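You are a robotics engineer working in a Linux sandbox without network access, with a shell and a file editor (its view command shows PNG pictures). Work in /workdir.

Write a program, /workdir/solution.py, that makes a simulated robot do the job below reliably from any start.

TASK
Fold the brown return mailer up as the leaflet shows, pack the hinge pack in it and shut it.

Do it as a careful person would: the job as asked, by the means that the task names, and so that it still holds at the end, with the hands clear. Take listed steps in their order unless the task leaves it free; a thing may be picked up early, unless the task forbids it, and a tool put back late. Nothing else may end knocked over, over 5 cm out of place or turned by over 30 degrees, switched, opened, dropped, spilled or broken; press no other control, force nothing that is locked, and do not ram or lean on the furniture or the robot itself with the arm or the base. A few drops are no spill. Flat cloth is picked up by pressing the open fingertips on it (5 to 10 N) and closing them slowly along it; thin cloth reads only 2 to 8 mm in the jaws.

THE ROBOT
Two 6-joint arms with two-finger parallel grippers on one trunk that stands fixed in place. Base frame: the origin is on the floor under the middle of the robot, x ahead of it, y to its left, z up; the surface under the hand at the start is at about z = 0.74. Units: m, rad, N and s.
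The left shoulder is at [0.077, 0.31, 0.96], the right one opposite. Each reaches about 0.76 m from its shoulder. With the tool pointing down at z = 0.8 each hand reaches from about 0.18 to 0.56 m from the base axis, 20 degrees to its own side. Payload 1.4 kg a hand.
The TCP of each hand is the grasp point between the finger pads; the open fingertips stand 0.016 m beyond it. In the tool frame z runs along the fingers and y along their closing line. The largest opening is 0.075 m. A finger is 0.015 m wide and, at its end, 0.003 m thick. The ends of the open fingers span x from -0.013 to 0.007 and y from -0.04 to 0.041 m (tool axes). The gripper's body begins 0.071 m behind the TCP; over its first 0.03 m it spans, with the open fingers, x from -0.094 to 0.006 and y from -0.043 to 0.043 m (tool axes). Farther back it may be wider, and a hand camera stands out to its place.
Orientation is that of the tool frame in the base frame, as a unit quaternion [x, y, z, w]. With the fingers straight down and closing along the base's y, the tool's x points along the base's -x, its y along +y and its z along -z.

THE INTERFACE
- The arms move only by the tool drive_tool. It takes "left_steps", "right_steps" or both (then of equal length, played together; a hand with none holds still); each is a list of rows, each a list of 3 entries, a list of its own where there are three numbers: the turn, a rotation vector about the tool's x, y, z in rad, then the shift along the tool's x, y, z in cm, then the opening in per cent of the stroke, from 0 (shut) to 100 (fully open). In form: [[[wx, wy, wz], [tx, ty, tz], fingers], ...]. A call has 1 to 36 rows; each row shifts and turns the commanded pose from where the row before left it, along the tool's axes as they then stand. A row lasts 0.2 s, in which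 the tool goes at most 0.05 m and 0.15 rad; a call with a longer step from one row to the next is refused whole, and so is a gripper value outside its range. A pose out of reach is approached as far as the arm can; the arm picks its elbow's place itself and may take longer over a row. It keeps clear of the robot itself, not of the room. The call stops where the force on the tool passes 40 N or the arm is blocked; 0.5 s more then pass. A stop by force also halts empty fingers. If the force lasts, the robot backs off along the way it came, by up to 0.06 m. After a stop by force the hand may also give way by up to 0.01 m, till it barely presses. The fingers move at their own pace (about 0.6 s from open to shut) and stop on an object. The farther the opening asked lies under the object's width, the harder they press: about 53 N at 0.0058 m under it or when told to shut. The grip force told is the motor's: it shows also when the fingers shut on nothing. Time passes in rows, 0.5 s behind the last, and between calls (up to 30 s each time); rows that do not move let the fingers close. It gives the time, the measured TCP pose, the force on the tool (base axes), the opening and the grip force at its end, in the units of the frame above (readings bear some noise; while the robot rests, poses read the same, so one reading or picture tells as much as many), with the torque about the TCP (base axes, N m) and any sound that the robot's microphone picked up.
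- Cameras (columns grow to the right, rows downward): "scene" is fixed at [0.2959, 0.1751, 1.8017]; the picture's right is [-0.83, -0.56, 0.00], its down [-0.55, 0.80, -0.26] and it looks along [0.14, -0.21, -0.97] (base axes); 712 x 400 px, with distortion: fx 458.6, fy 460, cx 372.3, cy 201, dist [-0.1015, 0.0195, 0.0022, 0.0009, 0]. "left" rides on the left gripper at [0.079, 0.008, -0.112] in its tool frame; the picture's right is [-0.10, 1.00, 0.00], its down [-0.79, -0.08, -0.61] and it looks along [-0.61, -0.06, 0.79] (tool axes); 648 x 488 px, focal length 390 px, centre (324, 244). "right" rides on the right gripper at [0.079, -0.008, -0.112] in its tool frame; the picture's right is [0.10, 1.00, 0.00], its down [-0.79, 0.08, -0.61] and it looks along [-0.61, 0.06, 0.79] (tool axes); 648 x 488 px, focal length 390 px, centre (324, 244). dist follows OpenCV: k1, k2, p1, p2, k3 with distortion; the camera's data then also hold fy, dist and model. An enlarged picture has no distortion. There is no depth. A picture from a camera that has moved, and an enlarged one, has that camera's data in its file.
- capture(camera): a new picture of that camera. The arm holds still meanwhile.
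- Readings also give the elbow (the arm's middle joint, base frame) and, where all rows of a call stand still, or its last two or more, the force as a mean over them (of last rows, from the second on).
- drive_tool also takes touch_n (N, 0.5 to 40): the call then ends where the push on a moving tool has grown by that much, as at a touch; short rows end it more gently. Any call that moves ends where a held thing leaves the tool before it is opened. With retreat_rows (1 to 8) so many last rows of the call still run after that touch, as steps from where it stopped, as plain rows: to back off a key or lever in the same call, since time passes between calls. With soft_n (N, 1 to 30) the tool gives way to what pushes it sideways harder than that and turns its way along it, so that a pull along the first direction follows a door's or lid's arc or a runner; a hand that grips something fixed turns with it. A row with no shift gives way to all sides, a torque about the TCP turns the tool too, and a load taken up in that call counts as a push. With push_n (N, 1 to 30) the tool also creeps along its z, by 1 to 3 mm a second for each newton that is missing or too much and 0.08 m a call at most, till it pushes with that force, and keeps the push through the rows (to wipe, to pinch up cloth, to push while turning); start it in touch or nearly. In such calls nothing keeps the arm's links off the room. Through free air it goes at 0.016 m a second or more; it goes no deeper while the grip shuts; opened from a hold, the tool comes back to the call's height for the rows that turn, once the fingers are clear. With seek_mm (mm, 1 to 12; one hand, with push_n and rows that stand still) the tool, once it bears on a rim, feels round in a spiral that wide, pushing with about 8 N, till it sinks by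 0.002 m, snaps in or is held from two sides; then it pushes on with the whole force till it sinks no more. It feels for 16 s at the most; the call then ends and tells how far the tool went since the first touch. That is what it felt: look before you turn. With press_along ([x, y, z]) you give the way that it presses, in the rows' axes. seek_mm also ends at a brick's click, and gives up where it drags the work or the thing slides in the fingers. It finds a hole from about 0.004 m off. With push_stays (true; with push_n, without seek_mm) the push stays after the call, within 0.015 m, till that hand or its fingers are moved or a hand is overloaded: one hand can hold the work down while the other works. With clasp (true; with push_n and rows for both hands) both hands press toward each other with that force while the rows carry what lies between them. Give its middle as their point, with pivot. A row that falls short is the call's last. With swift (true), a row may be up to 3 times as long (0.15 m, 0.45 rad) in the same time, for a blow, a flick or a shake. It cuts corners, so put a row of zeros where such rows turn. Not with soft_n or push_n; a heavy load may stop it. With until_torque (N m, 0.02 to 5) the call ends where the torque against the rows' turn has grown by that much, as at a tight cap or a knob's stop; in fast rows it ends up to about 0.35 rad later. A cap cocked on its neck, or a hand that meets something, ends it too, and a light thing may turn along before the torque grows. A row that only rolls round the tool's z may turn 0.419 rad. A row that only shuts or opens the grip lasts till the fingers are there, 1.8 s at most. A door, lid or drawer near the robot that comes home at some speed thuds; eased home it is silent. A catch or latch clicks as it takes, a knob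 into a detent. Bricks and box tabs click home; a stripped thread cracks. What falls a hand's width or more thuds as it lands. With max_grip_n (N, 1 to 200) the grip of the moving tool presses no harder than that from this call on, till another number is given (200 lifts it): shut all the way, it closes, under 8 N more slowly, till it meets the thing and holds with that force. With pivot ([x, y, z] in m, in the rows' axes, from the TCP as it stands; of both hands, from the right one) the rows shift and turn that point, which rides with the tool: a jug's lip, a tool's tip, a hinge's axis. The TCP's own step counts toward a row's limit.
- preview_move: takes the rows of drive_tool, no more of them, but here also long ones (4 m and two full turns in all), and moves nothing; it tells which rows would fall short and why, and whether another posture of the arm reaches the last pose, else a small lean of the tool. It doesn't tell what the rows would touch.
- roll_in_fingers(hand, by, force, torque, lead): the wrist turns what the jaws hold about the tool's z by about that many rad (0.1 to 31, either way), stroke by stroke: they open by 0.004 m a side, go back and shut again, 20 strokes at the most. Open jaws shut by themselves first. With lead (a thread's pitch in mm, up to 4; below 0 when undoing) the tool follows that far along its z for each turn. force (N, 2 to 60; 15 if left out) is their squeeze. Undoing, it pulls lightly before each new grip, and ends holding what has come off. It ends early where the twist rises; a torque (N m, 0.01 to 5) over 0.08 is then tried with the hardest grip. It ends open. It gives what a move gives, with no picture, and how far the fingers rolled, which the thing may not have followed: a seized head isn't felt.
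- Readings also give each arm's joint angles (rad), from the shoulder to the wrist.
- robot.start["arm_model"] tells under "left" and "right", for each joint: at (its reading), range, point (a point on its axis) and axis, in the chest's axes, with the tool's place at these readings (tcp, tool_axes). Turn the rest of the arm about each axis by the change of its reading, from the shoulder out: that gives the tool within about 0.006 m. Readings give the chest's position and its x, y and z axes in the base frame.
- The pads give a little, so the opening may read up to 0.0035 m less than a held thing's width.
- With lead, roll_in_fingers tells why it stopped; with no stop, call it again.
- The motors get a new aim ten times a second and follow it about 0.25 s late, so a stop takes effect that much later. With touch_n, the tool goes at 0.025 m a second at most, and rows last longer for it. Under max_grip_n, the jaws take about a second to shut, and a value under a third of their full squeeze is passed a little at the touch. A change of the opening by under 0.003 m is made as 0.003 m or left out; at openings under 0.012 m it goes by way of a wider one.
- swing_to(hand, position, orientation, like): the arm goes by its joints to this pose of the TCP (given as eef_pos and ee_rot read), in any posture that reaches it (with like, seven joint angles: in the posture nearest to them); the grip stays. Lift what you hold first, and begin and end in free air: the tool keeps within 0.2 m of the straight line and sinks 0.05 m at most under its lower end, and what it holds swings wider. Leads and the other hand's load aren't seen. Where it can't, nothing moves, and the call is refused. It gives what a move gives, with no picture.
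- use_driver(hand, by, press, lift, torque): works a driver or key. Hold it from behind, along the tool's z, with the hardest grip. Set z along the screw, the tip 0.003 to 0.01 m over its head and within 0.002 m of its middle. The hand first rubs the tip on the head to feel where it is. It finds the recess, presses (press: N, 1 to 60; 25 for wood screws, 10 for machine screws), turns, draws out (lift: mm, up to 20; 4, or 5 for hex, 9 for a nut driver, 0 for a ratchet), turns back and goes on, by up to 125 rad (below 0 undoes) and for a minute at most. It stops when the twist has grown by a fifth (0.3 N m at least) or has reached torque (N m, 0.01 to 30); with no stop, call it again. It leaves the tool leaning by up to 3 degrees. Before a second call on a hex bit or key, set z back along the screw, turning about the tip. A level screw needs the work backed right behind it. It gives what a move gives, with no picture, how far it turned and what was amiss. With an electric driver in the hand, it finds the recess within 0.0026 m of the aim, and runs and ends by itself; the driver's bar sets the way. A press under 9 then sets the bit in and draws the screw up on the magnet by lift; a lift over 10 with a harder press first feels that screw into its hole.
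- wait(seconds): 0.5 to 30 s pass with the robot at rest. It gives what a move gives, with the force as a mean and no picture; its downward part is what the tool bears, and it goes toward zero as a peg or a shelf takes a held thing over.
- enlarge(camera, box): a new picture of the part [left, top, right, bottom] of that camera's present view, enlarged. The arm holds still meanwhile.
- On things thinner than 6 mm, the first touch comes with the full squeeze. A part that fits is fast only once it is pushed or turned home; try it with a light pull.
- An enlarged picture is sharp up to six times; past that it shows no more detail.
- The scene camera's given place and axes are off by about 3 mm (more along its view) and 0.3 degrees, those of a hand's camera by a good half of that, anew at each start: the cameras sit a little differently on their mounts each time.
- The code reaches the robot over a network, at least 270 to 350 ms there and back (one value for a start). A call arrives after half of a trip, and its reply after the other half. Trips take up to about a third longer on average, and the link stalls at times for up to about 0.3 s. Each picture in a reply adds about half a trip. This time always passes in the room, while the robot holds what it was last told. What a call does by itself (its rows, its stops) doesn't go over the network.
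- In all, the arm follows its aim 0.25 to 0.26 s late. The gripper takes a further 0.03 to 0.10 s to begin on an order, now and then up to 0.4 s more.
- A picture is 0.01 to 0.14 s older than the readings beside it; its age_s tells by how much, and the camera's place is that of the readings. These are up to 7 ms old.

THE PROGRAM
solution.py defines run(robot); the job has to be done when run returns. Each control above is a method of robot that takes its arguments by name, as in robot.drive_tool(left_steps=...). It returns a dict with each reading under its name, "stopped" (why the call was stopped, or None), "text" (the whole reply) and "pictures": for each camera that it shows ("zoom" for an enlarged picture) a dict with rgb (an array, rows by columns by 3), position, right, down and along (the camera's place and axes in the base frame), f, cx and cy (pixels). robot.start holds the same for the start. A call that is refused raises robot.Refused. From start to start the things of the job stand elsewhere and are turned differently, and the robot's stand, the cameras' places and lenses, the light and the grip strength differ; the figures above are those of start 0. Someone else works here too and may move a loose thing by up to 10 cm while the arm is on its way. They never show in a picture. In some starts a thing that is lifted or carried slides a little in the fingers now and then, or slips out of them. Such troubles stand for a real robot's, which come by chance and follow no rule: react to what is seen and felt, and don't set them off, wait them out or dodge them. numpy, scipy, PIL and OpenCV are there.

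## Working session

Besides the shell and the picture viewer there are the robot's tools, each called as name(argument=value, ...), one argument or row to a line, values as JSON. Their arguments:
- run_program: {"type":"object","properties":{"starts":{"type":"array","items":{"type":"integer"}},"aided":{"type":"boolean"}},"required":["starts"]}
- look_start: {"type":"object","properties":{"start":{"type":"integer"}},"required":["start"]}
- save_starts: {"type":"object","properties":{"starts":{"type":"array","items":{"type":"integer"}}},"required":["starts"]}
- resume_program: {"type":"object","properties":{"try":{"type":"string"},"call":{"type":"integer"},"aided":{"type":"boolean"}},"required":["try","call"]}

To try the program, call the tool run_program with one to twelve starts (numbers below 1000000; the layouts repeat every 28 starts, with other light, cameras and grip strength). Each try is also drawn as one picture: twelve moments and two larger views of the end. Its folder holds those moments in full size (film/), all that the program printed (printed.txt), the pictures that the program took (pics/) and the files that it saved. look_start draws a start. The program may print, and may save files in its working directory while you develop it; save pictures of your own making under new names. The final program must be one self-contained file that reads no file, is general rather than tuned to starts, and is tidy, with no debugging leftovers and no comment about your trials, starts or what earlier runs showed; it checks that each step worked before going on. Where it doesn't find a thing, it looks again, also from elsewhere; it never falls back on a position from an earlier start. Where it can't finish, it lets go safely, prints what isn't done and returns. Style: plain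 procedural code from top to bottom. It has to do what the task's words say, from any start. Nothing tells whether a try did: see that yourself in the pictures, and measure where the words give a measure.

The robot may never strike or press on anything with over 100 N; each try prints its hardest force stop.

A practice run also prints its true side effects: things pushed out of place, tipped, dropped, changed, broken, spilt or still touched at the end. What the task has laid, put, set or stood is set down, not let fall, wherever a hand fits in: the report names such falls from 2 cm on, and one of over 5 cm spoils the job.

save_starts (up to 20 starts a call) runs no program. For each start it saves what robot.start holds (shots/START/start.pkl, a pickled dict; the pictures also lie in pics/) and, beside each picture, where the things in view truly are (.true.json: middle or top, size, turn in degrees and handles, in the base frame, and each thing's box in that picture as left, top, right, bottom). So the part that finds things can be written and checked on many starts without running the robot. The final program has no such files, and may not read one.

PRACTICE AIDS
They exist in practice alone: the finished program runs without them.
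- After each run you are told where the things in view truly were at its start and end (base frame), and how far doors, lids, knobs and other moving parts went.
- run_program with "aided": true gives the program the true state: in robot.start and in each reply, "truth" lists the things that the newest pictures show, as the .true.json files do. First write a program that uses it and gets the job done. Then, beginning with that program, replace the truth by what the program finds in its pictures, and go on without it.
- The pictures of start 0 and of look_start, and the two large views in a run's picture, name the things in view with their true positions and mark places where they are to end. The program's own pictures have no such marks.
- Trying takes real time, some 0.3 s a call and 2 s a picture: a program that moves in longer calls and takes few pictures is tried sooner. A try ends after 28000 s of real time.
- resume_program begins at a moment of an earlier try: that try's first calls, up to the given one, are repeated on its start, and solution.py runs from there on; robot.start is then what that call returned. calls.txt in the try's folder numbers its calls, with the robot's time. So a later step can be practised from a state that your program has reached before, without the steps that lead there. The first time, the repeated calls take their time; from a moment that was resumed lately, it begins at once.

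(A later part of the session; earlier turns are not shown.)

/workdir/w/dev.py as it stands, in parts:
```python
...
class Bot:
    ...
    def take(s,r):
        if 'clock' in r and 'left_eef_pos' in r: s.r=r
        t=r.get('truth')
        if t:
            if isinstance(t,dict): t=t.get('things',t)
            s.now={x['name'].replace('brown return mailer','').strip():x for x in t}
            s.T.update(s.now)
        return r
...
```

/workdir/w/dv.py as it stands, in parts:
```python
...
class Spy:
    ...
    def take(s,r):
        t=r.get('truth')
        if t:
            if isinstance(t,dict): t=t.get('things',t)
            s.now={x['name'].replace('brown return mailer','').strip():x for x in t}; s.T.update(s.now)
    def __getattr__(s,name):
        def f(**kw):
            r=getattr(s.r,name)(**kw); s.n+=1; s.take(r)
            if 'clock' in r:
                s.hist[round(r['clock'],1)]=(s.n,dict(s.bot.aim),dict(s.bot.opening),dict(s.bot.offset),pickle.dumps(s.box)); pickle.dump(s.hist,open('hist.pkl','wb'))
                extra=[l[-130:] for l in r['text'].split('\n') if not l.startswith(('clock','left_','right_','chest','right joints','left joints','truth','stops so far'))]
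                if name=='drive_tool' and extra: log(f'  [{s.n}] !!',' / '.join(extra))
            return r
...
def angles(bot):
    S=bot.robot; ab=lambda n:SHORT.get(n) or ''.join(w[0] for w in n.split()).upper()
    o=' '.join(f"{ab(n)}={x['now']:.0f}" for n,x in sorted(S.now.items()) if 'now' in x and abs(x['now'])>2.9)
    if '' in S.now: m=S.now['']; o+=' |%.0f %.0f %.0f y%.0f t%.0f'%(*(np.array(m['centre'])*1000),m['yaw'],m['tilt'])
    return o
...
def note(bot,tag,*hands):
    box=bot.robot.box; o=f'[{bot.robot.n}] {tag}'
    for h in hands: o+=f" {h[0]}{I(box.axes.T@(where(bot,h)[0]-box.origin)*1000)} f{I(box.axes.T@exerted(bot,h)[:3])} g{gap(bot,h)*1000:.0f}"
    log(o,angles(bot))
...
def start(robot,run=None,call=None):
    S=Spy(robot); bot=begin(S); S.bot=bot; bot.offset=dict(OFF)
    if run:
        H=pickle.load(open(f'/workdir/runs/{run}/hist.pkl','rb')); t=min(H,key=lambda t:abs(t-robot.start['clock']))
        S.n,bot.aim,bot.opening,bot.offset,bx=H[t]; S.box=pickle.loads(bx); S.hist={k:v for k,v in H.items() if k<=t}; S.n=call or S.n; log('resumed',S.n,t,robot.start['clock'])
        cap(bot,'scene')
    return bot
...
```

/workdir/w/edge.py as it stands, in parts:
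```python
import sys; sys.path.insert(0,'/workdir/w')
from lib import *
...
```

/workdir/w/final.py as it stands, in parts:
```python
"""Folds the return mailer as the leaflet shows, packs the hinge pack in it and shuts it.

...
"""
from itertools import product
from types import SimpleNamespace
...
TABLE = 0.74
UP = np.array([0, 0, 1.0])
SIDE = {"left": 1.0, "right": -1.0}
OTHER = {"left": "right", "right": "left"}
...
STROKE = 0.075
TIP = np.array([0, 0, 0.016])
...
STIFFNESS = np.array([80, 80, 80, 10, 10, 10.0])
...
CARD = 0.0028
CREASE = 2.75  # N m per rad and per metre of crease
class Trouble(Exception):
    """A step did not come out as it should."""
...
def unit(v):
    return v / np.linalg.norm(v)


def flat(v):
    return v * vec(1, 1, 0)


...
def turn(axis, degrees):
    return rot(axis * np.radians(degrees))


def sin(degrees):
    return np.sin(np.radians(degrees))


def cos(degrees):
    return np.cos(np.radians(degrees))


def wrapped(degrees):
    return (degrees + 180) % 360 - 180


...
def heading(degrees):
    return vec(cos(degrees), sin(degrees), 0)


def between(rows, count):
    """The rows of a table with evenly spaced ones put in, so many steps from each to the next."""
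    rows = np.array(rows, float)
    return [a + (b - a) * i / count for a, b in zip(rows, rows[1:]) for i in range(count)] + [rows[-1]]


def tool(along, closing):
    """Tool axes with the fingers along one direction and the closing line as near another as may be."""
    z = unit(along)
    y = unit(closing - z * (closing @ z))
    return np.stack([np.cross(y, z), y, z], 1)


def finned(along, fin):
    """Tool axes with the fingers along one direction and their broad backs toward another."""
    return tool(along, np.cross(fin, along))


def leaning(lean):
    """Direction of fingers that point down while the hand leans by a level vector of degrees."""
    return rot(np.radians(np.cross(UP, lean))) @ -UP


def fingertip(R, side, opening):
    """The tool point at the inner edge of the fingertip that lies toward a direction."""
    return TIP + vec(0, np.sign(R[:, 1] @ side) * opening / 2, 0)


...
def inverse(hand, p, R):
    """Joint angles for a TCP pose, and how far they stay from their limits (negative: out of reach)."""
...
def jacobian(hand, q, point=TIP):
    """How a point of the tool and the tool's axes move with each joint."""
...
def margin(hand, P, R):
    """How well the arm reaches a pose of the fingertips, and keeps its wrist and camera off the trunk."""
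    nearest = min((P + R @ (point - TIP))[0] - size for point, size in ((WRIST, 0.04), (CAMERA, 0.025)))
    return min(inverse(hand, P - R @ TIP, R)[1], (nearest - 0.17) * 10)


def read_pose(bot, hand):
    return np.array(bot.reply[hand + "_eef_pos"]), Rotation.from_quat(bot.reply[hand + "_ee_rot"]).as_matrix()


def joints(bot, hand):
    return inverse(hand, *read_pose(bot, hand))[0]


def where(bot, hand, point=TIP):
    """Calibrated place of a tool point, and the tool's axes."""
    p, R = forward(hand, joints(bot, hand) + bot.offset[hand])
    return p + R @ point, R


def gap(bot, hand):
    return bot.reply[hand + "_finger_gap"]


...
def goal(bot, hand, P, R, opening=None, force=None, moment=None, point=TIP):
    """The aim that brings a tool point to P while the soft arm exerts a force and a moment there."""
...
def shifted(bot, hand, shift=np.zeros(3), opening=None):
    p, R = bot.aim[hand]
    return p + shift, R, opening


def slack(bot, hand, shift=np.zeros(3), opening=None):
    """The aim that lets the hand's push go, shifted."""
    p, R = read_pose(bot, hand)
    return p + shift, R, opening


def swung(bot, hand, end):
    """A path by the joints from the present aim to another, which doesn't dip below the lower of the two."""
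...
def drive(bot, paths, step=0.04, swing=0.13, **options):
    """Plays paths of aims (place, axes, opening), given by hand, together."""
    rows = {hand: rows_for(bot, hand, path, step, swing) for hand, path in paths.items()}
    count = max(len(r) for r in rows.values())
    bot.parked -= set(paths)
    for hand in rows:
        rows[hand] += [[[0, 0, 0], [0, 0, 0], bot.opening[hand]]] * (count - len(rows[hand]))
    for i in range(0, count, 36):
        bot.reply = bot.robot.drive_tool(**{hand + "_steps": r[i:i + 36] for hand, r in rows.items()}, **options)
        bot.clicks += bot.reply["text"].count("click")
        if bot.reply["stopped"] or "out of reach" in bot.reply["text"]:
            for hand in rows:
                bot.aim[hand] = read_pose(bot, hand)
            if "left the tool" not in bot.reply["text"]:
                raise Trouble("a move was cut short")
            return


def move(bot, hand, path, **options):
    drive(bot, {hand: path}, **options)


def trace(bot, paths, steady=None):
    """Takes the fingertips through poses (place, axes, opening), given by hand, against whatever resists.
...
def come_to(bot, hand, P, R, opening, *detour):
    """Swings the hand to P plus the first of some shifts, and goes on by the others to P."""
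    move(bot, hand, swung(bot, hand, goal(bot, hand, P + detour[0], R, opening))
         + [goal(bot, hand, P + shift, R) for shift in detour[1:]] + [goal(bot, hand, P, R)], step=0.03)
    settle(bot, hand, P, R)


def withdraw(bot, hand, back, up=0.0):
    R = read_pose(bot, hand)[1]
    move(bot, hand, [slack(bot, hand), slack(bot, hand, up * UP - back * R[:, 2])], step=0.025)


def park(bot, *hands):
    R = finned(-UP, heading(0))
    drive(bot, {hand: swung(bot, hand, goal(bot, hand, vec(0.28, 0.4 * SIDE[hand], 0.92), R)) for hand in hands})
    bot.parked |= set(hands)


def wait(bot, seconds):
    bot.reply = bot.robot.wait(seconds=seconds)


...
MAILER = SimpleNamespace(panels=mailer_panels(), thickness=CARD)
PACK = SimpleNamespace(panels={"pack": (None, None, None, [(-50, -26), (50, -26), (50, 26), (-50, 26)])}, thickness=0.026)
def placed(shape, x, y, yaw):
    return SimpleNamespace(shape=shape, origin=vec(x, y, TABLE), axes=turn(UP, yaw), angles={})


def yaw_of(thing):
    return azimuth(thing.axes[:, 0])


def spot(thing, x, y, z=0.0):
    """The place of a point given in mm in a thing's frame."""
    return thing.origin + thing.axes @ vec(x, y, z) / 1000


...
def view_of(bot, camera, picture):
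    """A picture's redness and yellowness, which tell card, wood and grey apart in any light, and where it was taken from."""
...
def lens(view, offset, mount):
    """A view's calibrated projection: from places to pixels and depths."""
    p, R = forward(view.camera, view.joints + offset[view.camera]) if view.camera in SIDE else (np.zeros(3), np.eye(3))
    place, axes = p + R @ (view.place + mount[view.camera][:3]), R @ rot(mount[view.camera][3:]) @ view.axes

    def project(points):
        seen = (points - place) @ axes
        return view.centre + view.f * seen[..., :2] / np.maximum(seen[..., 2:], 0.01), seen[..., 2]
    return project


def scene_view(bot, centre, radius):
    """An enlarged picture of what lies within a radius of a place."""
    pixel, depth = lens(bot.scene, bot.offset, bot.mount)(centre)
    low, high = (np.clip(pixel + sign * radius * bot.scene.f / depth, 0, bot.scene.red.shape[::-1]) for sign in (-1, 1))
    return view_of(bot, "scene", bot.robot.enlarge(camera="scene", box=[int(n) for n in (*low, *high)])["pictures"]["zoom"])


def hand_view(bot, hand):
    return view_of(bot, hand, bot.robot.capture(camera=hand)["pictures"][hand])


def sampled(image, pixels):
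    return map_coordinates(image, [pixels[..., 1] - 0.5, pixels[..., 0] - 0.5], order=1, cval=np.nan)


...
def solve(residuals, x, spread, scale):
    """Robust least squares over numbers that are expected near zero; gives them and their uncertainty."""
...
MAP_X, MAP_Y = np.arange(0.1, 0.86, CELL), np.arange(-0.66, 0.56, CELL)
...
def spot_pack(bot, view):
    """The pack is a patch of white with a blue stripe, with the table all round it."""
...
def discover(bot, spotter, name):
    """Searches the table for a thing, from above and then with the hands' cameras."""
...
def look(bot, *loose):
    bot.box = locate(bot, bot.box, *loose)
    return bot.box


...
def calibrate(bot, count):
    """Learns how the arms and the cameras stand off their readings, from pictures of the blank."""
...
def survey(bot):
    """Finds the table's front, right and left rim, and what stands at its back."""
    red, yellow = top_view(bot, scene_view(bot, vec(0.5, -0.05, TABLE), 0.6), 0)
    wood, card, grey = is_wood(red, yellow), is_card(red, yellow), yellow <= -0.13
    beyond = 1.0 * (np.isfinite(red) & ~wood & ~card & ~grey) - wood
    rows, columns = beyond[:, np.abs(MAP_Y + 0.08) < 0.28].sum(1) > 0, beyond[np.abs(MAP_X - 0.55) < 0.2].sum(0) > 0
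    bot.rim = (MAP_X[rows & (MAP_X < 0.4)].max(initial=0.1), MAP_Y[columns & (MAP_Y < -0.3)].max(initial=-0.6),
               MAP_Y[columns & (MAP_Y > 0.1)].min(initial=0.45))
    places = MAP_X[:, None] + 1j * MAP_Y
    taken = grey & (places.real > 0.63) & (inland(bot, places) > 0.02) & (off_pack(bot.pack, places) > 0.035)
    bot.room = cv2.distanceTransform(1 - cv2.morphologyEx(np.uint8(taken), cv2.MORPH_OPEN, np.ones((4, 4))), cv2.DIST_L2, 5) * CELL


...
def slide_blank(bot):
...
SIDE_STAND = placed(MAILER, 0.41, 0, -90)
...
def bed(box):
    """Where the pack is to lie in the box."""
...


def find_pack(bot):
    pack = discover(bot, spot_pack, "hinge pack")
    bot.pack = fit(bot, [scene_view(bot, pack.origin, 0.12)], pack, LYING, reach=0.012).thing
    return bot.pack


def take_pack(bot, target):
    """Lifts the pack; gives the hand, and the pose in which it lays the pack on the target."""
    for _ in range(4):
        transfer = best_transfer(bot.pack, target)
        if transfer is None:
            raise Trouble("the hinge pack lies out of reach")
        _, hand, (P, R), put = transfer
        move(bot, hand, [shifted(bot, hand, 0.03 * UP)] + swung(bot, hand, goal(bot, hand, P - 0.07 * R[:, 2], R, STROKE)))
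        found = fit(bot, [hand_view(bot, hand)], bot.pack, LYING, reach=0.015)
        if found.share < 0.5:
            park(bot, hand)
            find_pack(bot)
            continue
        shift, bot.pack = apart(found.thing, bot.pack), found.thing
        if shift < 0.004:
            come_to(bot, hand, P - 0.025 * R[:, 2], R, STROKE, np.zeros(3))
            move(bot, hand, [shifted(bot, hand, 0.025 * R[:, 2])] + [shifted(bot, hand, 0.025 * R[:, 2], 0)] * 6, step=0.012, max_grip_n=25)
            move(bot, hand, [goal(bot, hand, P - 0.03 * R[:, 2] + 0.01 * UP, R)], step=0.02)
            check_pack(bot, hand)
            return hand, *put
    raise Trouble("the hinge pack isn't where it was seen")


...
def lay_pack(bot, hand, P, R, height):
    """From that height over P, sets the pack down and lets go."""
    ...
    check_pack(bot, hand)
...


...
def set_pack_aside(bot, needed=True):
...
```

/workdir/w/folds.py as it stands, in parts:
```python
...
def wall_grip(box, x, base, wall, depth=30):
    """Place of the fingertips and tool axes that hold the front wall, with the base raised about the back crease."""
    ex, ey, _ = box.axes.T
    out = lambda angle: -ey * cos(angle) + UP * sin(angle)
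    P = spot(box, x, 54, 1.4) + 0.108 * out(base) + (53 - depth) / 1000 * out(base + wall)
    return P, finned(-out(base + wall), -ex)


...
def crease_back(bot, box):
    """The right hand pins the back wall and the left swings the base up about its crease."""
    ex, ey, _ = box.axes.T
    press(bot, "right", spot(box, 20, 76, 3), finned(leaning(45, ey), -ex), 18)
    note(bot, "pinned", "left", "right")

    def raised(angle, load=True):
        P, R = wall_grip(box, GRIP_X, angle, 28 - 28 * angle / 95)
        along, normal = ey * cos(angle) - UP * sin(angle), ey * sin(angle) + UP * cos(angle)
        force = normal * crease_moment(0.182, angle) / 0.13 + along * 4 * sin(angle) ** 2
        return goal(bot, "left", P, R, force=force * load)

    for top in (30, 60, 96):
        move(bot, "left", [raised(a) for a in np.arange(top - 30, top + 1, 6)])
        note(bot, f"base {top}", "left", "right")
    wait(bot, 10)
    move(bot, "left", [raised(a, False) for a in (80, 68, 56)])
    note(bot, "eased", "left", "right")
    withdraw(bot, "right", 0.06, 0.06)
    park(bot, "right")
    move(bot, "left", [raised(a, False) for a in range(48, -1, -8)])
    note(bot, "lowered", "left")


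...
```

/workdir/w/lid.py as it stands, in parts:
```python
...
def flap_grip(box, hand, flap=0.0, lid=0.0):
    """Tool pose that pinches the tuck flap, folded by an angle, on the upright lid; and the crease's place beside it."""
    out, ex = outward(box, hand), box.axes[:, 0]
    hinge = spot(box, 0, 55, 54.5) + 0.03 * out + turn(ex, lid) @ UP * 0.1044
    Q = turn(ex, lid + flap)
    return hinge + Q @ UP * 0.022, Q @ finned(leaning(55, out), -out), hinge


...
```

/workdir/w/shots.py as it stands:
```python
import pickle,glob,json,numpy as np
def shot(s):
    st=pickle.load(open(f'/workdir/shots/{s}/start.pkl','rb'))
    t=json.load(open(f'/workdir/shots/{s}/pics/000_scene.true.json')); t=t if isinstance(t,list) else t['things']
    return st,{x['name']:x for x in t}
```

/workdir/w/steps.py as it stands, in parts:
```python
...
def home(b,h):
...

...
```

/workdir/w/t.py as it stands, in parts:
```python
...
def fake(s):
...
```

```bash
cd /workdir/w; python3 - <<'E'
s=open('src/c_find.py').read()
i=s.index("    beyond = 1.0 *"); j=s.index("    places = MAP_X[:, None] + 1j")
s=s[:i]+'''    top = 1.0 * wood - (np.isfinite(red) & ~wood & ~card & ~grey)
    beside = top[np.abs(MAP_X - 0.55) < 0.25].sum(0) < 5
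    right, left = MAP_Y[beside & (MAP_Y < -0.4)].max(initial=-0.6), MAP_Y[beside & (MAP_Y > 0.15)].min(initial=0.45)
    before = top[:, (MAP_Y > right + 0.02) & (MAP_Y < left - 0.02)].sum(1) < 0
    bot.rim = MAP_X[before & (MAP_X < 0.35)].max(initial=0.15), right, left
'''+s[j:]
open('src/c_find.py','w').write(s)
s=open('src/d_push.py').read()
s=s.replace('''        move(bot, hand, [shifted(bot, hand, 0.03 * UP)] + swung(''','''        move(bot, hand, swung(''')
open('src/d_push.py','w').write(s)
E
cat > src/e_fold.py <<'E'


# ---------------------------------------------------------------- holding and moving the box

def outward(box, hand):
    """The way from the box's middle to its end that faces this hand."""
    return -SIDE[hand] * box.axes[:, 0]


def crease_moment(length, angle, rest=0.0):
    """What a crease of some length resists with while it is being bent to an angle."""
    return CREASE * length * np.radians(max(0, angle - max(rest, 0.55 * (angle - 8))))


def check_card(bot, hand):
    if not 0.0012 < gap(bot, hand) < 0.008:
        raise Trouble("the card isn't in the jaws")


def pinch(bot, hand, P, R, opening, *detour):
    come_to(bot, hand, P, R, opening, *detour)
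    move(bot, hand, [shifted(bot, hand, opening=0)] * 3, max_grip_n=200)
    check_card(bot, hand)


def let_go(bot, hand):
    move(bot, hand, [slack(bot, hand), slack(bot, hand, opening=gap(bot, hand) + 0.025), slack(bot, hand), slack(bot, hand)], max_grip_n=200)
    withdraw(bot, hand, 0.06)
    park(bot, hand)


def partway(box, stand, part):
    origin = box.origin + part * (stand.origin - box.origin)
    return SimpleNamespace(shape=box.shape, origin=origin, angles=box.angles,
                           axes=turn(UP, part * wrapped(yaw_of(stand) - yaw_of(box))) @ box.axes)


def carry(bot, hand, stand, lift=0.008):
    """Draws the held box over the table to another stand."""
    (p, R), box = bot.aim[hand], bot.box
    stages = [(partway(box, stand, part), lift) for part in np.linspace(0, 1, 6)] + [(stand, 0)]
    move(bot, hand, [(stage.origin + Q @ (p - box.origin) + height * UP, Q @ R, None)
                     for stage, height in stages for Q in [stage.axes @ box.axes.T]], step=0.025, swing=0.1)
    bot.box = partway(box, stand, 1)
    check_card(bot, hand)


def front_grip(box, hand, angle):
    """Fingertips' place and tool axes that pinch the front wall from above, when it stands at an angle."""
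    out, Q = outward(box, hand), turn(-box.axes[:, 0], angle - 90)
    return spot(box, 0, -54, 1.4) + 0.052 * out + 0.0226 * Q @ UP, Q @ finned(leaning(32 * out), -out)


def take_front(bot, box, hand):
    P, R = front_grip(box, hand, box.angles["front"])
    pinch(bot, hand, P, R, 0.034, 0.05 * UP - 0.05 * R[:, 2], -0.05 * R[:, 2])


def bring_to(bot, stand, *loose):
    """Sees that the box is at a stand, and takes it there by its front wall if it isn't."""
    for _ in range(5):
        box = look(bot, *loose)
        if np.linalg.norm(box.origin - stand.origin) < 0.014 and abs(wrapped(yaw_of(box) - yaw_of(stand))) < 5:
            return box
        room = lambda hand, part: min(margin(hand, *front_grip(partway(box, stand, t), hand, box.angles["front"])) for t in np.linspace(0, part, 4))
        choices = [(part, room(hand, part), hand) for hand in SIDE for part in (1, 0.75, 0.5, 0.25) if room(hand, part) > 0.02]
        if not choices:
            break
        part, _, hand = max(choices)
        take_front(bot, box, hand)
        carry(bot, hand, partway(box, stand, part), 0.004)
        let_go(bot, hand)
    raise Trouble("the box doesn't come to its place")


# ---------------------------------------------------------------- the front and the back wall

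BACK_STAND = placed(MAILER, 0.39, -0.01, 165)
HANDOVER_STAND = placed(MAILER, 0.41, 0, -115)
CATCH_X = 72
FIRST_SET = 22


def low_grip(box, base, wall, depth=30):
    """Fingertips' place and tool axes that hold the front wall at an angle, with the base raised about the back crease."""
    ex, ey, _ = box.axes.T
    out = lambda angle: -ey * cos(angle) + UP * sin(angle)
    return spot(box, CATCH_X, 54, 1.4) + 0.108 * out(base) + (53 - depth) / 1000 * out(base + wall), finned(-out(base + wall), -ex)


def scoop(bot, box, y, z):
    """The aim that brings the open left hand's lower fingertip to a place before the front wall."""
    R = low_grip(box, 0, 28)[1]
    return goal(bot, "left", spot(box, CATCH_X, y, z), R, 0.045, point=fingertip(R, -UP, 0.045))


def slip_under(bot, box):
    move(bot, "left", [scoop(bot, box, -125, 6)], step=0.01)
    R = where(bot, "left")[1]
    height = (where(bot, "left", fingertip(R, -UP, 0.045))[0][2] - TABLE) * 1000
    move(bot, "left", [scoop(bot, box, -93, 11.5 - height)], step=0.01)


def beneath(bot, box, angle, depth, opening, load=0.0):
    """The aim that lays the left hand's lower fingertip against the front wall's underside."""
    P, R = low_grip(box, 0, angle, depth)[0], low_grip(box, 0, max(28, angle - 5))[1]
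    normal = box.axes[:, 1] * sin(angle) + UP * cos(angle)
    return goal(bot, "left", P - normal * CARD / 2, R, opening, normal * load, point=fingertip(R, -UP, opening))


def raise_edge(bot, box):
    """The right hand stands on the base and rolls the front wall's edge off the table; the left slips under it and bends it up."""
    ex, ey, _ = box.axes.T
    span, push, upright = 0.069, -24 * UP, finned(-UP, -ex)
    rolled = lambda degrees: turn(-ex, degrees) @ upright
    inner, outer = lambda opening: fingertip(upright, ey, opening), lambda opening: fingertip(upright, -ey, opening)
    over = lambda y, z: goal(bot, "right", spot(box, -45, y, z), rolled(-11), span, point=outer(span))

    drive(bot, {"right": swung(bot, "right", over(-120, 50)) + [over(-120, 12)],
                "left": swung(bot, "left", scoop(bot, box, -165, 70)) + [scoop(bot, box, -150, 14)]}, max_grip_n=200)
    move(bot, "right", [over(-120, -4)] * 2, step=0.006)
    move(bot, "right", [over(-91, (where(bot, "right", outer(span))[0][2] - TABLE) * 1000 - 3)] * 2, step=0.006)
    edge, level = where(bot, "right", outer(span))[0], -2
    for _ in range(3):
        R = rolled(level)
        move(bot, "right", [goal(bot, "right", edge + R @ (TIP - outer(span)), R, span, push)] * 3, step=0.008, swing=0.06)
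        asked, level = level, np.degrees(np.arcsin(-np.sign(upright[:, 1] @ ey) * where(bot, "right")[1][2, 1]))
        if abs(asked - level) < 1.5:
            break
    R, bearing = rolled(level), inner(span * 0.4)
    stand = where(bot, "right", inner(span))[0] + R @ (bearing - inner(span))
    move(bot, "right", [goal(bot, "right", stand, R, 0.04, push, point=bearing)] * 7, max_grip_n=14)
    bite = gap(bot, "right")
    stand = where(bot, "right", inner(bite))[0]
    box.origin = box.origin + ey * ((where(bot, "right", outer(bite))[0] - spot(box, 0, -107)) @ ey)
    for more in (0, 5, 10):
        move(bot, "right", [goal(bot, "right", stand, rolled(level + more), 0.04, push, point=inner(bite))] * 2, swing=0.02)
        if gap(bot, "right") < max(0.05, bite - 0.006):
            raise Trouble("the front wall's edge slipped")
    slip_under(bot, box)
    move(bot, "right", [goal(bot, "right", stand, rolled(level + 10), STROKE, push * 0.6, point=inner(STROKE))] * 2, max_grip_n=200)
    move(bot, "left", [beneath(bot, box, angle, 14, 0.045, angle / 9) for angle in (18, 26, 35, 45, 52, 52, 52, 52)], step=0.008)
    move(bot, "left", [beneath(bot, box, angle, 14, 0.045) for angle in (38, 22)], step=0.008)


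def catch_front(bot, box):
    """The left hand pinches the front wall, which it raises first if it still lies flat."""
    if "front" in box.angles:
        move(bot, "left", swung(bot, "left", scoop(bot, box, -165, 70)) + [scoop(bot, box, -150, 14)], max_grip_n=200)
        slip_under(bot, box)
    else:
        raise_edge(bot, box)
    move(bot, "left", [beneath(bot, box, 18, 30, 0.045), beneath(bot, box, 24, 32, 0.045)], step=0.008)
    move(bot, "left", [beneath(bot, box, 28, 31, opening) for opening in (0.04, 0.03, 0.02, 0.01, 0, 0, 0, 0)])
    if "right" not in bot.parked:
        move(bot, "right", [slack(bot, "right"), slack(bot, "right", 0.08 * UP, 0)])
        park(bot, "right")
    check_card(bot, "left")
    box.angles["front"] = FIRST_SET


def crease_back(bot, box):
    """The right hand pins the back wall and the left swings the base up about its crease."""
    ex, ey, _ = box.axes.T
    P, R = spot(box, 20, 76, 3), finned(leaning(45 * ey), -ex)
    come_to(bot, "right", P + 0.012 * UP, R, 0, 0.01 * UP - 0.05 * R[:, 2])
    move(bot, "right", [goal(bot, "right", P, R, force=-UP * force) for force in (4.5, 18)], step=0.012)

    def raised(angle, load):
        along, normal = ey * cos(angle) - UP * sin(angle), ey * sin(angle) + UP * cos(angle)
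        force = normal * crease_moment(0.182, angle) / 0.13 + along * 4 * sin(angle) ** 2
        return goal(bot, "left", *low_grip(box, angle, 28 - 28 * angle / 95), force=force * load)

    move(bot, "left", [raised(angle, 1) for angle in range(0, 97, 6)])
    box.angles["back"] = 40
    wait(bot, 10)
    move(bot, "left", [raised(angle, 0) for angle in (80, 68, 56)])
    check_card(bot, "left")
    withdraw(bot, "right", 0.06, 0.06)
    park(bot, "right")
    move(bot, "left", [raised(angle, 0) for angle in range(48, -1, -8)])


def overbend_back(bot, box):
    """The right hand pushes the back wall far over, so that it will stand nearly upright."""
    ex, ey, _ = box.axes.T
    P, R = low_grip(box, 0, 42)
    hinge, away = spot(box, CATCH_X, -54, 1.4), heading(-90)
    move(bot, "left", [goal(bot, "left", hinge, R, force=-8 * UP + 3 * ey, moment=-0.2 * ex, point=TIP + R.T @ (hinge - P))], step=0.01)

    def behind(angle):
        P = spot(box, 0, 54, 1.4) + 0.038 * (ey * cos(angle) + UP * sin(angle)) + 0.004 * (ey * sin(angle) - UP * cos(angle))
        return P, finned(leaning(np.interp(angle, (45, 90, 150), (66, 52, 22)) * away), -ex), None

    P, R, _ = behind(45)
    come_to(bot, "right", P + 0.02 * away, R, 0, 0.14 * away + 0.02 * UP, 0.1 * away)
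    trace(bot, {"right": [behind(angle) for angle in (*range(52, 149, 8), 148, 148)]})
    wait(bot, 10)
    move(bot, "right", [goal(bot, "right", *behind(angle)) for angle in (130, 110, 90, 75)], step=0.015)
    box.angles["back"] = 72
    withdraw(bot, "right", 0.06)
    park(bot, "right")


def bend_front(bot, box, hand, P, R, angle, rest, down):
    """The aim that holds the pinched front wall at an angle and the box on the table; P, R: the grip with the wall upright."""
    ex, hinge = box.axes[:, 0], spot(box, 0, -54, 1.4)
    hinge = hinge + ex * ((P - hinge) @ ex)
    return goal(bot, hand, hinge, turn(-ex, angle - 90) @ R, None, -UP * down, -ex * crease_moment(0.182, angle, rest), TIP + R.T @ (hinge - P))


def crease_front(bot, box):
    P, R = low_grip(box, 0, 90, 22)
    move(bot, "left", [bend_front(bot, box, "left", P, R, angle, FIRST_SET, 8) for angle in range(45, 116, 10)], step=0.01, swing=0.1)
    wait(bot, 10)
    move(bot, "left", [bend_front(bot, box, "left", P, R, angle, 90, 0) for angle in (100, 85, 70, 64)], step=0.01, swing=0.1)
    check_card(bot, "left")
    box.angles["front"] = 62


def raise_walls(bot):
    if "front" not in bot.box.angles:
        slide_blank(bot)
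    if bot.box.angles.get("front", 0) <= FIRST_SET:
        catch_front(bot, look(bot, *bot.box.angles.keys() & {"back"}))
        carry(bot, "left", BACK_STAND)
        if "back" not in bot.box.angles:
            crease_back(bot, look(bot))
        for _ in range(3):
            if look(bot, "back").angles["back"] > 60:
                break
            overbend_back(bot, bot.box)
        else:
            raise Trouble("the back wall doesn't stay up")
        crease_front(bot, bot.box)
        carry(bot, "left", HANDOVER_STAND)
        let_go(bot, "left")


# ---------------------------------------------------------------- the ears and the side walls

EAR_LEAN = {1: ((0, 45, 90, 155), (32, 33, 30, 20), (0, -15, -32, -43)), -1: ((0, 45, 90, 155), (20, 28, 28, 32), (-40, -35, -22, -6))}
# Angle of the outer wall, curl of the inner wall, dip of the fingers and their opening in mm.
SIDE_PATH = ((12, 0, 28, 0), (30, 0, 28, 0), (50, 0, 28, 0), (70, 0, 28, 15), (90, 0, 30, 40), (90, 25, 36, 50), (90, 50, 44, 56),
             (90, 75, 52, 58), (90, 100, 62, 56), (90, 125, 72, 48), (90, 145, 80, 37), (90, 162, 86, 25), (90, 180, 90, 11))


def ear_pose(box, hand, end, angle):
    """The shut fingers against the outer face of the back (1) or front (-1) ear."""
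    out, ey = outward(box, hand), box.axes[:, 1]
    along, way = out * cos(angle) - end * ey * sin(angle), -out * sin(angle) - end * ey * cos(angle)
    at, outwards, backwards = EAR_LEAN[end]
    lean = np.interp(angle, at, outwards) * out + np.interp(angle, at, backwards) * ey
    return spot(box, 0, 54 * end, 20) + 0.09 * out + 0.038 * along - 0.006 * way, finned(leaning(lean), ey), 0


def fold_ear(bot, box, hand, end):
    out = outward(box, hand)
    P, R, _ = ear_pose(box, hand, end, 0)
    come_to(bot, hand, P + box.axes[:, 1] * (0.036 if end > 0 else -0.014), R, 0, 0.05 * out + 0.06 * UP, 0.04 * out)
    trace(bot, {hand: [ear_pose(box, hand, end, angle) for angle in (*range(0, 155, 14), 155, 155)]})
    wait(bot, 6)
    move(bot, hand, [goal(bot, hand, *ear_pose(box, hand, end, angle)) for angle in (135, 110, 85, 65)], step=0.015)
    move(bot, hand, [shifted(bot, hand, 0.03 * out + 0.06 * UP)])
    box.angles[hand + (" back ear" if end > 0 else " front ear")] = 80


def right_back(bot, box, hand):
    """Pushes the back wall upright by the lid's wing."""
    out, ey = outward(box, hand), box.axes[:, 1]
    R = finned(leaning(58 * unit(out - 0.25 * ey)), ey)
    behind = lambda angle, x: goal(bot, hand, spot(box, 0, 60 + 112 * cos(angle) / sin(angle), 113.4) + x * out, R, 0)
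    move(bot, hand, [behind(85, 0.16), behind(62, 0.155), behind(62, 0.108)], step=0.025)
    move(bot, hand, [behind(angle, 0.108) for angle in (80, 100, 100, 100, 100)], step=0.012)
    move(bot, hand, [behind(80, 0.108), behind(75, 0.16)], step=0.02)


def side_pose(box, hand, outer, curl, dip, opening):
    """The upper fingertip on the inner wall, which is curled over from the outer wall."""
    out, ey = outward(box, hand), box.axes[:, 1]
    e = lambda angle: out * cos(angle) + UP * sin(angle)
    tip = (spot(box, 0, -8, 1.4) + 0.0933 * out + 0.053 * e(outer) + 0.007 * e(outer + min(curl, 90))
           + np.interp(curl, (0, 140), (0.03, 0.044)) * e(outer + curl) - 0.002 * e(outer + curl + 90))
    R = tool(-e(dip) + ey * np.interp(outer + curl, (0, 150), (0.2, 0.5)), e(90 + dip))
    return tip - e(90 + dip) * opening / 2000, R @ turn(UP, 180 * (R[:, 0] @ ey > 0)), opening / 1000


def side_grip(box, hand):
    P, R, _ = side_pose(box, hand, *SIDE_PATH[-1])
    return P + 0.005 * UP, R


def hold_by_front(bot, box, hand):
    """Holds the box down by its front wall; gives the aims that would lift the box's far end a little."""
    take_front(bot, box, hand)
    P, R = front_grip(box, hand, 90)
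    rest, box.angles["front"] = box.angles["front"], 88
    move(bot, hand, [bend_front(bot, box, hand, P, R, angle, rest, down) for angle, down in ((rest, 5), (88, 12))], step=0.01, swing=0.1)
    p, eased, _ = bend_front(bot, box, hand, P, R, 64, 90, 0)
    return [bend_front(bot, box, hand, P, R, 70, 90, 3), (p + 0.035 * UP, eased, None)]


def hold_by_side(bot, box, hand):
    """Holds the box down by its finished side wall; gives the aims that would lift the box's far end a little."""
    (P, R), inward = side_grip(box, hand), np.cross(outward(box, hand), UP)
    come_to(bot, hand, P, R, 0.034, 0.04 * UP - 0.06 * R[:, 2], -0.06 * R[:, 2])
    move(bot, hand, [shifted(bot, hand, opening=0)] * 3 + [goal(bot, hand, P, R, 0, -12 * UP, 0.5 * inward)] * 2, max_grip_n=200)
    if not 0.005 < gap(bot, hand) < 0.016:
        raise Trouble("the side wall isn't in the jaws")
    return [goal(bot, hand, P, R), goal(bot, hand, P + 0.002 * UP, turn(inward, -8) @ R)]


def roll_side(bot, box, hand, tilting):
    """While the other hand tilts the box, the fingers slip under the side wall; then they raise it and roll it over the ears."""
    holder, out = OTHER[hand], outward(box, hand)
    held = (*bot.aim[holder], None)
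    P, R, _ = side_pose(box, hand, 0, 0, 28, 0)
    P = P + 0.014 * UP
    move(bot, holder, tilting)
    come_to(bot, hand, P + 0.05 * out, R, 0, 0.05 * UP)
    move(bot, hand, [goal(bot, hand, P, R), goal(bot, hand, *side_pose(box, hand, *SIDE_PATH[0]))], step=0.012)
    move(bot, holder, [tilting[0], held], step=0.012)
    trace(bot, {hand: [side_pose(box, hand, *state) for state in between(SIDE_PATH[1:-1], 2)]})


def seat_tabs(bot, box, hand):
    """Squeezes the double wall and rocks it inward till both of its tabs have clicked into the base."""
    (P, R), inward = side_grip(box, hand), np.cross(outward(box, hand), UP)
    move(bot, hand, [goal(bot, hand, P, R, 0)] * 4, max_grip_n=200)
    P = where(bot, hand)[0]
    for angle in (0, 6, 12, 17, 22):
        if bot.clicks < 2:
            move(bot, hand, [goal(bot, hand, P, turn(inward, angle) @ R, 0, -15 * UP, inward * min(0.8, angle / 6))] * 3, max_grip_n=30)
    if bot.clicks < 2:
        raise Trouble("the side wall's tabs don't click")


def close_end(bot, hand):
    holder = OTHER[hand]
    second = holder + " inner" in bot.box.angles
    box = bring_to(bot, SIDE_STAND, "back", "lid" if second else "front")
    tilting = (hold_by_side if second else hold_by_front)(bot, box, holder)
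    box = look(bot, "back", "front")
    for end in (1, -1):
        fold_ear(bot, box, hand, end)
    if not second:
        right_back(bot, box, hand)
    bot.clicks = 0
    roll_side(bot, box, hand, tilting)
    if second:
        let_go(bot, holder)
    seat_tabs(bot, box, hand)
    box.angles.update({name: 90 for name in box.shape.panels if name.startswith(hand) and "wing" not in name}, front=90, back=90)
    for free in sorted(SIDE.keys() - bot.parked):
        let_go(bot, free)
E
cat > src/f_lid.py <<'E'


# ---------------------------------------------------------------- packing

def pack_is_in(bot, hand, box):
    """Whether a hand's camera, from over the box, shows white where the pack's top should be."""
    view = hand_view(bot, hand)
    project = lens(view, bot.offset, bot.mount)
    tint = lambda xs, ys, z: np.nanmedian(sampled(view.yellow, project(np.array([spot(box, x, y, z) for x in xs for y in ys]))[0]))
    return tint(range(-35, 36, 5), range(-15, 16, 5), 29) < np.percentile(view.yellow, 70) - 0.12


def stow_pack(bot):
    set_pack_aside(bot)
    box = bring_to(bot, SIDE_STAND, "lid")
    hand, P, R = take_pack(bot, bed(box))
    front = -box.axes[:, 1]
    R = turn(np.cross(UP, front), 4) @ R
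    move(bot, hand, [shifted(bot, hand, 0.05 * UP)] + [goal(bot, hand, P + shift, R) for shift in (
        0.1 * UP + 0.05 * front + 0.16 * outward(box, hand), 0.09 * UP + 0.04 * front, 0.07 * UP)], step=0.025)
    lay_pack(bot, hand, P, R, 0.07)
    move(bot, hand, [shifted(bot, hand, 0.03 * UP + 0.04 * front)], step=0.02)
    inside = pack_is_in(bot, hand, box)
    park(bot, hand)
    if not inside:
        raise Trouble("the hinge pack isn't seen in the box")


# ---------------------------------------------------------------- the wings, the flap and the lid

LID_STAND = placed(MAILER, 0.4, 0, -150)
# Angles of the lid and of the flap, lean of the fingers and their opening in mm.
TUCK_PATH = ((14, 54, 14, 48), (20, 70, 14, 48), (28, 88, 18, 46), (38, 104, 28, 40), (48, 112, 42, 36), (57, 114, 50, 33), (66, 111, 52, 33))
PRESS_PATH = ((68, 52, 30), (72, 48, 30), (74, 36, 33), (77, 24, 38), (84, 18, 41), (93, 15, 41), (94, 15, 41))


def flap_grip(box, hand, aside, flap=0.0):
    """Fingertips' place and tool axes that pinch the flap on the upright lid, and the crease's place beside them."""
    out, Q = outward(box, hand), turn(box.axes[:, 0], flap)
    hinge = spot(box, 0, 55, 159) + aside * out
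    return hinge + 0.024 * Q @ UP, Q @ finned(leaning(52 * out), -out), hinge


def take_flap(bot, box, hand, aside):
    P, R, _ = flap_grip(box, hand, aside)
    pinch(bot, hand, P, R, 0.05, -0.08 * R[:, 2])


def wing_pose(box, hand, angle):
    """The shut fingers against the wing's outer face."""
    out, ey = outward(box, hand), box.axes[:, 1]
    along, way = out * cos(angle) - ey * sin(angle), -out * sin(angle) - ey * cos(angle)
    lean = 52 * out + np.interp(angle, (0, 90, 165), (0, -15, -40)) * ey
    return spot(box, 0, 55.5, 120) + 0.082 * out + 0.036 * along - 0.006 * way, finned(leaning(lean), -out), 0


def fold_wing(bot, hand):
    box = bring_to(bot, SIDE_STAND, "lid")
    holder, out = OTHER[hand], outward(box, hand)
    take_flap(bot, box, holder, 0.03)
    P, R, _ = flap_grip(box, holder, 0.03)
    move(bot, holder, [goal(bot, holder, P, R, force=-10 * UP)], step=0.01)
    P, R, _ = wing_pose(box, hand, 0)
    come_to(bot, hand, P + 0.018 * box.axes[:, 1], R, 0, 0.07 * out)
    held = (*bot.aim[holder], None)
    trace(bot, {hand: [wing_pose(box, hand, angle) for angle in (*range(0, 150, 10), 150, 150)]}, steady=holder)
    wait(bot, 6)
    drive(bot, {holder: [held], hand: [goal(bot, hand, *wing_pose(box, hand, angle)) for angle in (135, 115, 95, 70)]}, step=0.015)
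    move(bot, hand, [shifted(bot, hand, 0.06 * out + 0.02 * UP)])
    check_card(bot, holder)
    box.angles[hand + " wing"] = 95
    park(bot, hand)
    let_go(bot, holder)


def crease_flap(bot):
    """Twists the flap over while the box rocks back on its rear edge, which adds to what the wrist can turn."""
    box = bring_to(bot, LID_STAND, "lid")
    (ex, ey, _), edge = box.axes.T, spot(box, 0, 55.5)

    def twisted(flap, tilt, load):
        P, R, hinge = flap_grip(box, "right", 0.008, flap)
        Q, moment = turn(-ex, tilt), crease_moment(0.156, flap)
        force = -6 * UP + ey * (moment + 0.1 - 6 * 0.159 * sin(tilt)) / (0.159 * cos(tilt))
        return goal(bot, "right", edge + Q @ (hinge - edge), Q @ R, None, force * load, ex * moment * load, TIP + R.T @ (hinge - P))

    take_flap(bot, box, "right", 0.008)
    move(bot, "right", [twisted(*angles, 1) for angles in ((15, 0), (35, 3), (55, 8), (78, 16), (96, 25), (110, 33), (118, 40))],
         step=0.012, swing=0.1)
    wait(bot, 4)
    move(bot, "right", [twisted(*angles, 0.3) for angles in ((100, 30), (82, 18), (68, 6), (62, 0))], step=0.012, swing=0.1)
    check_card(bot, "right")
    box.angles.update(lid=10, flap=55)
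    let_go(bot, "right")


def lid_way(box, angle):
    """The direction along the lid when it has come forward by an angle."""
    return UP * cos(angle) - box.axes[:, 1] * sin(angle)


def lid_axes(box, lean):
    return finned(-lid_way(box, lean) - 0.3 * box.axes[:, 0], -box.axes[:, 0])


def tuck_pose(box, lid, flap, lean, opening):
    """The front fingertip on the flap's face, the rear finger over its crease."""
    tip = spot(box, 0, 54.5, 54.5) + 0.1044 * lid_way(box, lid) + 0.036 * lid_way(box, lid + flap) - 0.003 * lid_way(box, lid + flap + 90)
    return tip + lid_way(box, lean - 90) * (opening / 2000 + 0.0015), lid_axes(box, lean), opening / 1000


def press_pose(box, lid, lean, opening):
    """The rear fingertip on the lid, near its front edge."""
    tip = spot(box, 0, 57.5, 54.5) + 0.088 * lid_way(box, lid) - 0.002 * lid_way(box, lid + 90)
    return tip - lid_way(box, lean - 90) * opening / 2000, lid_axes(box, lean), opening / 1000


def shut_lid(bot):
    """With the right hand as a stop behind the box, the left tucks the flap in behind the front wall and presses the lid home."""
    box = bring_to(bot, LID_STAND, "lid", "flap")
    ex, ey, _ = box.axes.T
    stop, Q = spot(box, 0, 58, 44), finned(leaning(48 * ey + 22 * ex), -ex)
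    P, R, opening = tuck_pose(box, *TUCK_PATH[0])
    come_to(bot, "right", stop + 0.004 * ey, Q, 0, 0.06 * ey + 0.04 * UP)
    come_to(bot, "left", P + 0.014 * UP, R, opening, 0.035 * UP - 0.01 * ey)
    path = ([(P + height * UP, R, opening) for height in (0.009, 0.004)] + [tuck_pose(box, *state) for state in between(TUCK_PATH, 4)]
            + [press_pose(box, *state) for state in between(PRESS_PATH, 2)])
    trace(bot, {"left": path, "right": [(stop, Q, 0)] * len(path)})
    move(bot, "left", [slack(bot, "left"), slack(bot, "left", 0.03 * UP)], step=0.008)
    drive(bot, {"left": [shifted(bot, "left", 0.06 * UP)],
                "right": [slack(bot, "right"), slack(bot, "right", 0.03 * ey), slack(bot, "right", 0.05 * ey + 0.05 * UP)]})
    park(bot, *SIDE)
    box.angles.update(lid=90, flap=90)
    if look(bot, "lid").angles["lid"] < 80:
        raise Trouble("the lid doesn't stay shut")
E
cat > src/g_run.py <<'E'


# ---------------------------------------------------------------- the job

def find_things(bot):
    park(bot, *SIDE)
    bot.box = discover(bot, spot_blank, "blank")
    calibrate(bot, 5)
    find_pack(bot)
    survey(bot)


def make_ready(bot):
    set_pack_aside(bot, needed=False)
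    bot.box = discover(bot, spot_blank, "blank")
    slide_blank(bot)
    calibrate(bot, 6)
    set_pack_aside(bot)


def clear_hands(bot):
    """Sets down what is held, lets go and parks the hands."""
    for hand in sorted(SIDE.keys() - bot.parked):
        if gap(bot, hand) > 0.045 and bot.reply[hand + "_grip_force"] > 15:
            with suppress(Trouble):
                move(bot, hand, [slack(bot, hand, UP * (TABLE + 0.01 - where(bot, hand)[0][2]))], step=0.01, touch_n=8)
        with suppress(Trouble):
            let_go(bot, hand)


STEPS = (("find the mailer and the hinge pack", find_things),
         ("lay the blank ready", make_ready),
         ("raise the front and the back wall", raise_walls),
         ("fold the left ears and side wall", partial(close_end, hand="left")),
         ("fold the right ears and side wall", partial(close_end, hand="right")),
         ("pack the hinge pack", stow_pack),
         ("fold the right wing", partial(fold_wing, hand="right")),
         ("fold the left wing", partial(fold_wing, hand="left")),
         ("fold the flap", crease_flap),
         ("shut the lid", shut_lid))


def begin(robot):
    bot = SimpleNamespace(robot=robot, reply=robot.start, clicks=0, parked=set(), rounds=[], opening=dict.fromkeys(SIDE, 100.0),
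                          offset=dict.fromkeys(SIDE, np.zeros(6)), mount=dict.fromkeys((*SIDE, "scene"), np.zeros(6)))
    bot.aim = {hand: read_pose(bot, hand) for hand in SIDE}
    bot.scene = view_of(bot, "scene", robot.start["pictures"]["scene"])
    return bot


def attempt(bot, name, step):
    for _ in range(4):
        try:
            step(bot)
            return True
        except (Trouble, bot.robot.Refused) as trouble:
            print(f"Trying to {name}: {trouble}.")
            clear_hands(bot)
    return False


def run(robot):
    bot = begin(robot)
    for done, (name, step) in enumerate(STEPS):
        if not attempt(bot, name, step):
            print("Not done:", "; ".join(name for name, _ in STEPS[done:]))
            return
    print("The mailer is folded, packed and shut.")
E
sed -i 's/^from itertools import product/from contextlib import suppress\nfrom functools import partial\nfrom itertools import product/' src/a_base.py
cat > spy.py <<'E'
import sys,pickle,inspect,time,traceback,importlib
sys.path.insert(0,'/workdir/w')
import numpy as np, final as F
from final import *
LOG=open('log.txt','w')
def log(*a): print(*a,file=LOG,flush=True)
def I(v): return '('+' '.join('%.0f'%x for x in v)+')'
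SHORT={'front wall':'F','back wall':'B','lid':'Lid','tuck flap':'Flap'}
GENERIC={'drive','move','f','<lambda>','wait','scene_view','hand_view','<listcomp>','attempt','go','run','wrapped_','<module>'}
def exerted(bot,h,point=TIP):
    q=joints(bot,h); return np.linalg.solve(jacobian(h,q,point).T,STIFFNESS*(inverse(h,*bot.aim[h])[0]-q))
class Spy:
    def __init__(s,robot): s.r=robot; s.start=robot.start; s.Refused=robot.Refused; s.n=0; s.T={}; s.now={}; s.take(robot.start); s.bot=None; s.last=''
    def take(s,r):
        t=r.get('truth')
        if t:
            if isinstance(t,dict): t=t.get('things',t)
            s.now={x['name'].replace('brown return mailer','').strip():x for x in t}; s.T.update(s.now)
    def state(s):
        ab=lambda n:SHORT.get(n) or ''.join(w[0] for w in n.split()).upper()
        o=' '.join(f"{ab(n)}={x['now']:.0f}" for n,x in sorted(s.now.items()) if 'now' in x and abs(x['now'])>2.9)
        if '' in s.now: m=s.now['']; o+=' |%.0f %.0f %.0f y%.0f t%.0f'%(*(np.array(m['centre'])*1000),m['yaw'],m['tilt'])
        if 'hinge pack' in s.now: m=s.now['hinge pack']; o+=' P%.0f,%.0f,%.0f,y%.0f,t%.0f'%(*(np.array(m['centre'])*1000),m['yaw'],m['tilt'])
        return o
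    def __getattr__(s,name):
        def f(**kw):
            r=getattr(s.r,name)(**kw); s.n+=1; s.take(r); bot=s.bot
            fr=inspect.currentframe(); names=[]
            while fr:
                if fr.f_code.co_filename.endswith('final.py') and fr.f_code.co_name not in GENERIC: names.append(fr.f_code.co_name)
                fr=fr.f_back
            o=f"[{s.n}] {'<'.join(names[:2])}"
            if name in('drive_tool','wait'):
                old=bot.reply; bot.reply=r; box=getattr(bot,'box',None)
                for h in SIDE:
                    if h not in bot.parked and box: o+=f" {h[0]}{I(box.axes.T@(where(bot,h)[0]-box.origin)*1000)} f{I(box.axes.T@exerted(bot,h)[:3])} g{gap(bot,h)*1000:.0f}"
                bot.reply=old
                extra=[l[-150:] for l in r['text'].split('\n') if not l.startswith(('clock','left_','right_','chest','right joints','left joints','truth','stops so far'))]
                log(o,s.state(),*(['!!']+extra if extra and name=='drive_tool' else []))
            else: log(o,name,kw.get('camera'))
            return r
        return f
def wrap(name,after):
    g=getattr(F,name)
    def wrapped_(*a,**k):
        r=g(*a,**k); after(r,*a,**k); return r
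    setattr(F,name,wrapped_)
def err(bot,t):
    m=bot.robot.T.get('' if t.shape is MAILER else 'hinge pack'); per=360 if t.shape is MAILER else 180
    o='at %.0f %.0f y%.0f'%(*t.origin[:2]*1000,yaw_of(t))
    if m: o+=' err %.1f %.1f y%.1f'%(*(t.origin-m['centre'])[:2]*1000,(yaw_of(t)-m['yaw']+per/2)%per-per/2)
    return o
LAST={}
wrap('fit',lambda r,*a,**k:LAST.update(r=r))
wrap('locate',lambda r,bot,t,*loose:log('  SEEN',err(bot,r),'sh%.2f n%d'%(LAST['r'].share,len(LAST['r'].agreeing)),*['%s=%.0f'%(n,r.angles[n]) for n in loose],'//',bot.robot.state().split('|')[0] if loose else ''))
wrap('find_pack',lambda r,bot:log('  PACK',err(bot,r),'sh%.2f'%LAST['r'].share))
wrap('survey',lambda r,bot:log('  RIM',np.round(bot.rim,2)))
wrap('calibrate',lambda r,bot,n:log('  CAL',len(bot.rounds[-1][1]),err(bot,bot.box),*[np.round(np.degrees(bot.offset[h]),1) for h in SIDE],*[I(np.r_[m[:3]*1000,np.degrees(m[3:])*10]) for m in bot.mount.values()]))
def go(robot,run=None,first=0,last=99,tries=1,pre=None):
    S=Spy(robot); saved={}
    if run:
        saved=pickle.load(open(f'/workdir/runs/{run}/state.pkl','rb')); S.n,d=saved[first]; bot=pickle.loads(d); bot.robot=S; bot.reply=robot.start if 'left_eef_pos' in robot.start else bot.reply
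        for t in (bot.box,*[b for b,_ in bot.rounds]): t.shape=MAILER
        bot.pack.shape=PACK; saved={k:v for k,v in saved.items() if k<=first}
    else: bot=F.begin(S)
    S.bot=bot
    if pre: pre(bot)
    for i,(name,step) in enumerate(F.STEPS):
        if i<first: continue
        d=dict(vars(bot)); d.pop('robot'); d['reply']={k:v for k,v in bot.reply.items() if k!='pictures'}
        if i>1: d['rounds']=[]
        saved[i]=(S.n,pickle.dumps(SimpleNamespace(**d))); pickle.dump(saved,open('state.pkl','wb'))
        log(f'== STEP {i} {name} after call {S.n}')
        if i>last: return
        for k in range(tries):
            try: step(bot); break
            except (Trouble,robot.Refused) as e:
                log('== TROUBLE',name,':',e,'@',' '.join(f.name for f in traceback.extract_tb(e.__traceback__)[1:])); print('TROUBLE',i,e)
                if k<tries-1: F.clear_hands(bot)
        else: return
    log('== DONE'); print('DONE')
E
cat > sol <<'E'
#!/bin/bash
/workdir/w/mk; cat > /workdir/solution.py <<X
import sys; sys.path.insert(0,'/workdir/w')
from spy import *
def run(robot): go(robot,$1)
X
E
chmod +x sol; ./sol "last=1"; python3 -m pyflakes final.py 2>/dev/null | head; python3 -c "
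from t import *
for s in range(28):
    bot,v,d=fake(s); bot.pack=spot_pack(bot,v); survey(bot); print(s,I if 0 else np.round(bot.rim,2),end=' ')
"
```

```text
0 [ 0.15 -0.52  0.39] 1 [ 0.24 -0.58  0.36] 2 [ 0.19 -0.6   0.31] 3 [ 0.2  -0.52  0.38] 4 [ 0.3  -0.56  0.36] 5 [ 0.24 -0.47  0.45] 6 [ 0.2  -0.48  0.44] 7 [ 0.3  -0.58  0.34] 8 [ 0.15 -0.6   0.24] 9 [ 0.24 -0.48  0.45] 10 [ 0.15 -0.59  0.34] 11 [ 0.2  -0.6   0.23] 12 [ 0.3  -0.6   0.24] 13 [ 0.24 -0.57  0.34] 14 [ 0.2 -0.6  0.3] 15 [ 0.2  -0.52  0.4 ] 16 [ 0.29 -0.6   0.28] 17 [ 0.2  -0.6   0.25] 18 [ 0.25 -0.52  0.39] 19 [ 0.2  -0.52  0.38] 20 [ 0.24 -0.47  0.45] 21 [ 0.2  -0.6   0.28] 22 [ 0.25 -0.52  0.4 ] 23 [ 0.19 -0.57  0.35] 24 [ 0.19 -0.46  0.44] 25 [ 0.3  -0.6   0.24] 26 [ 0.2  -0.6   0.29] 27 [ 0.24 -0.53  0.39] 
```

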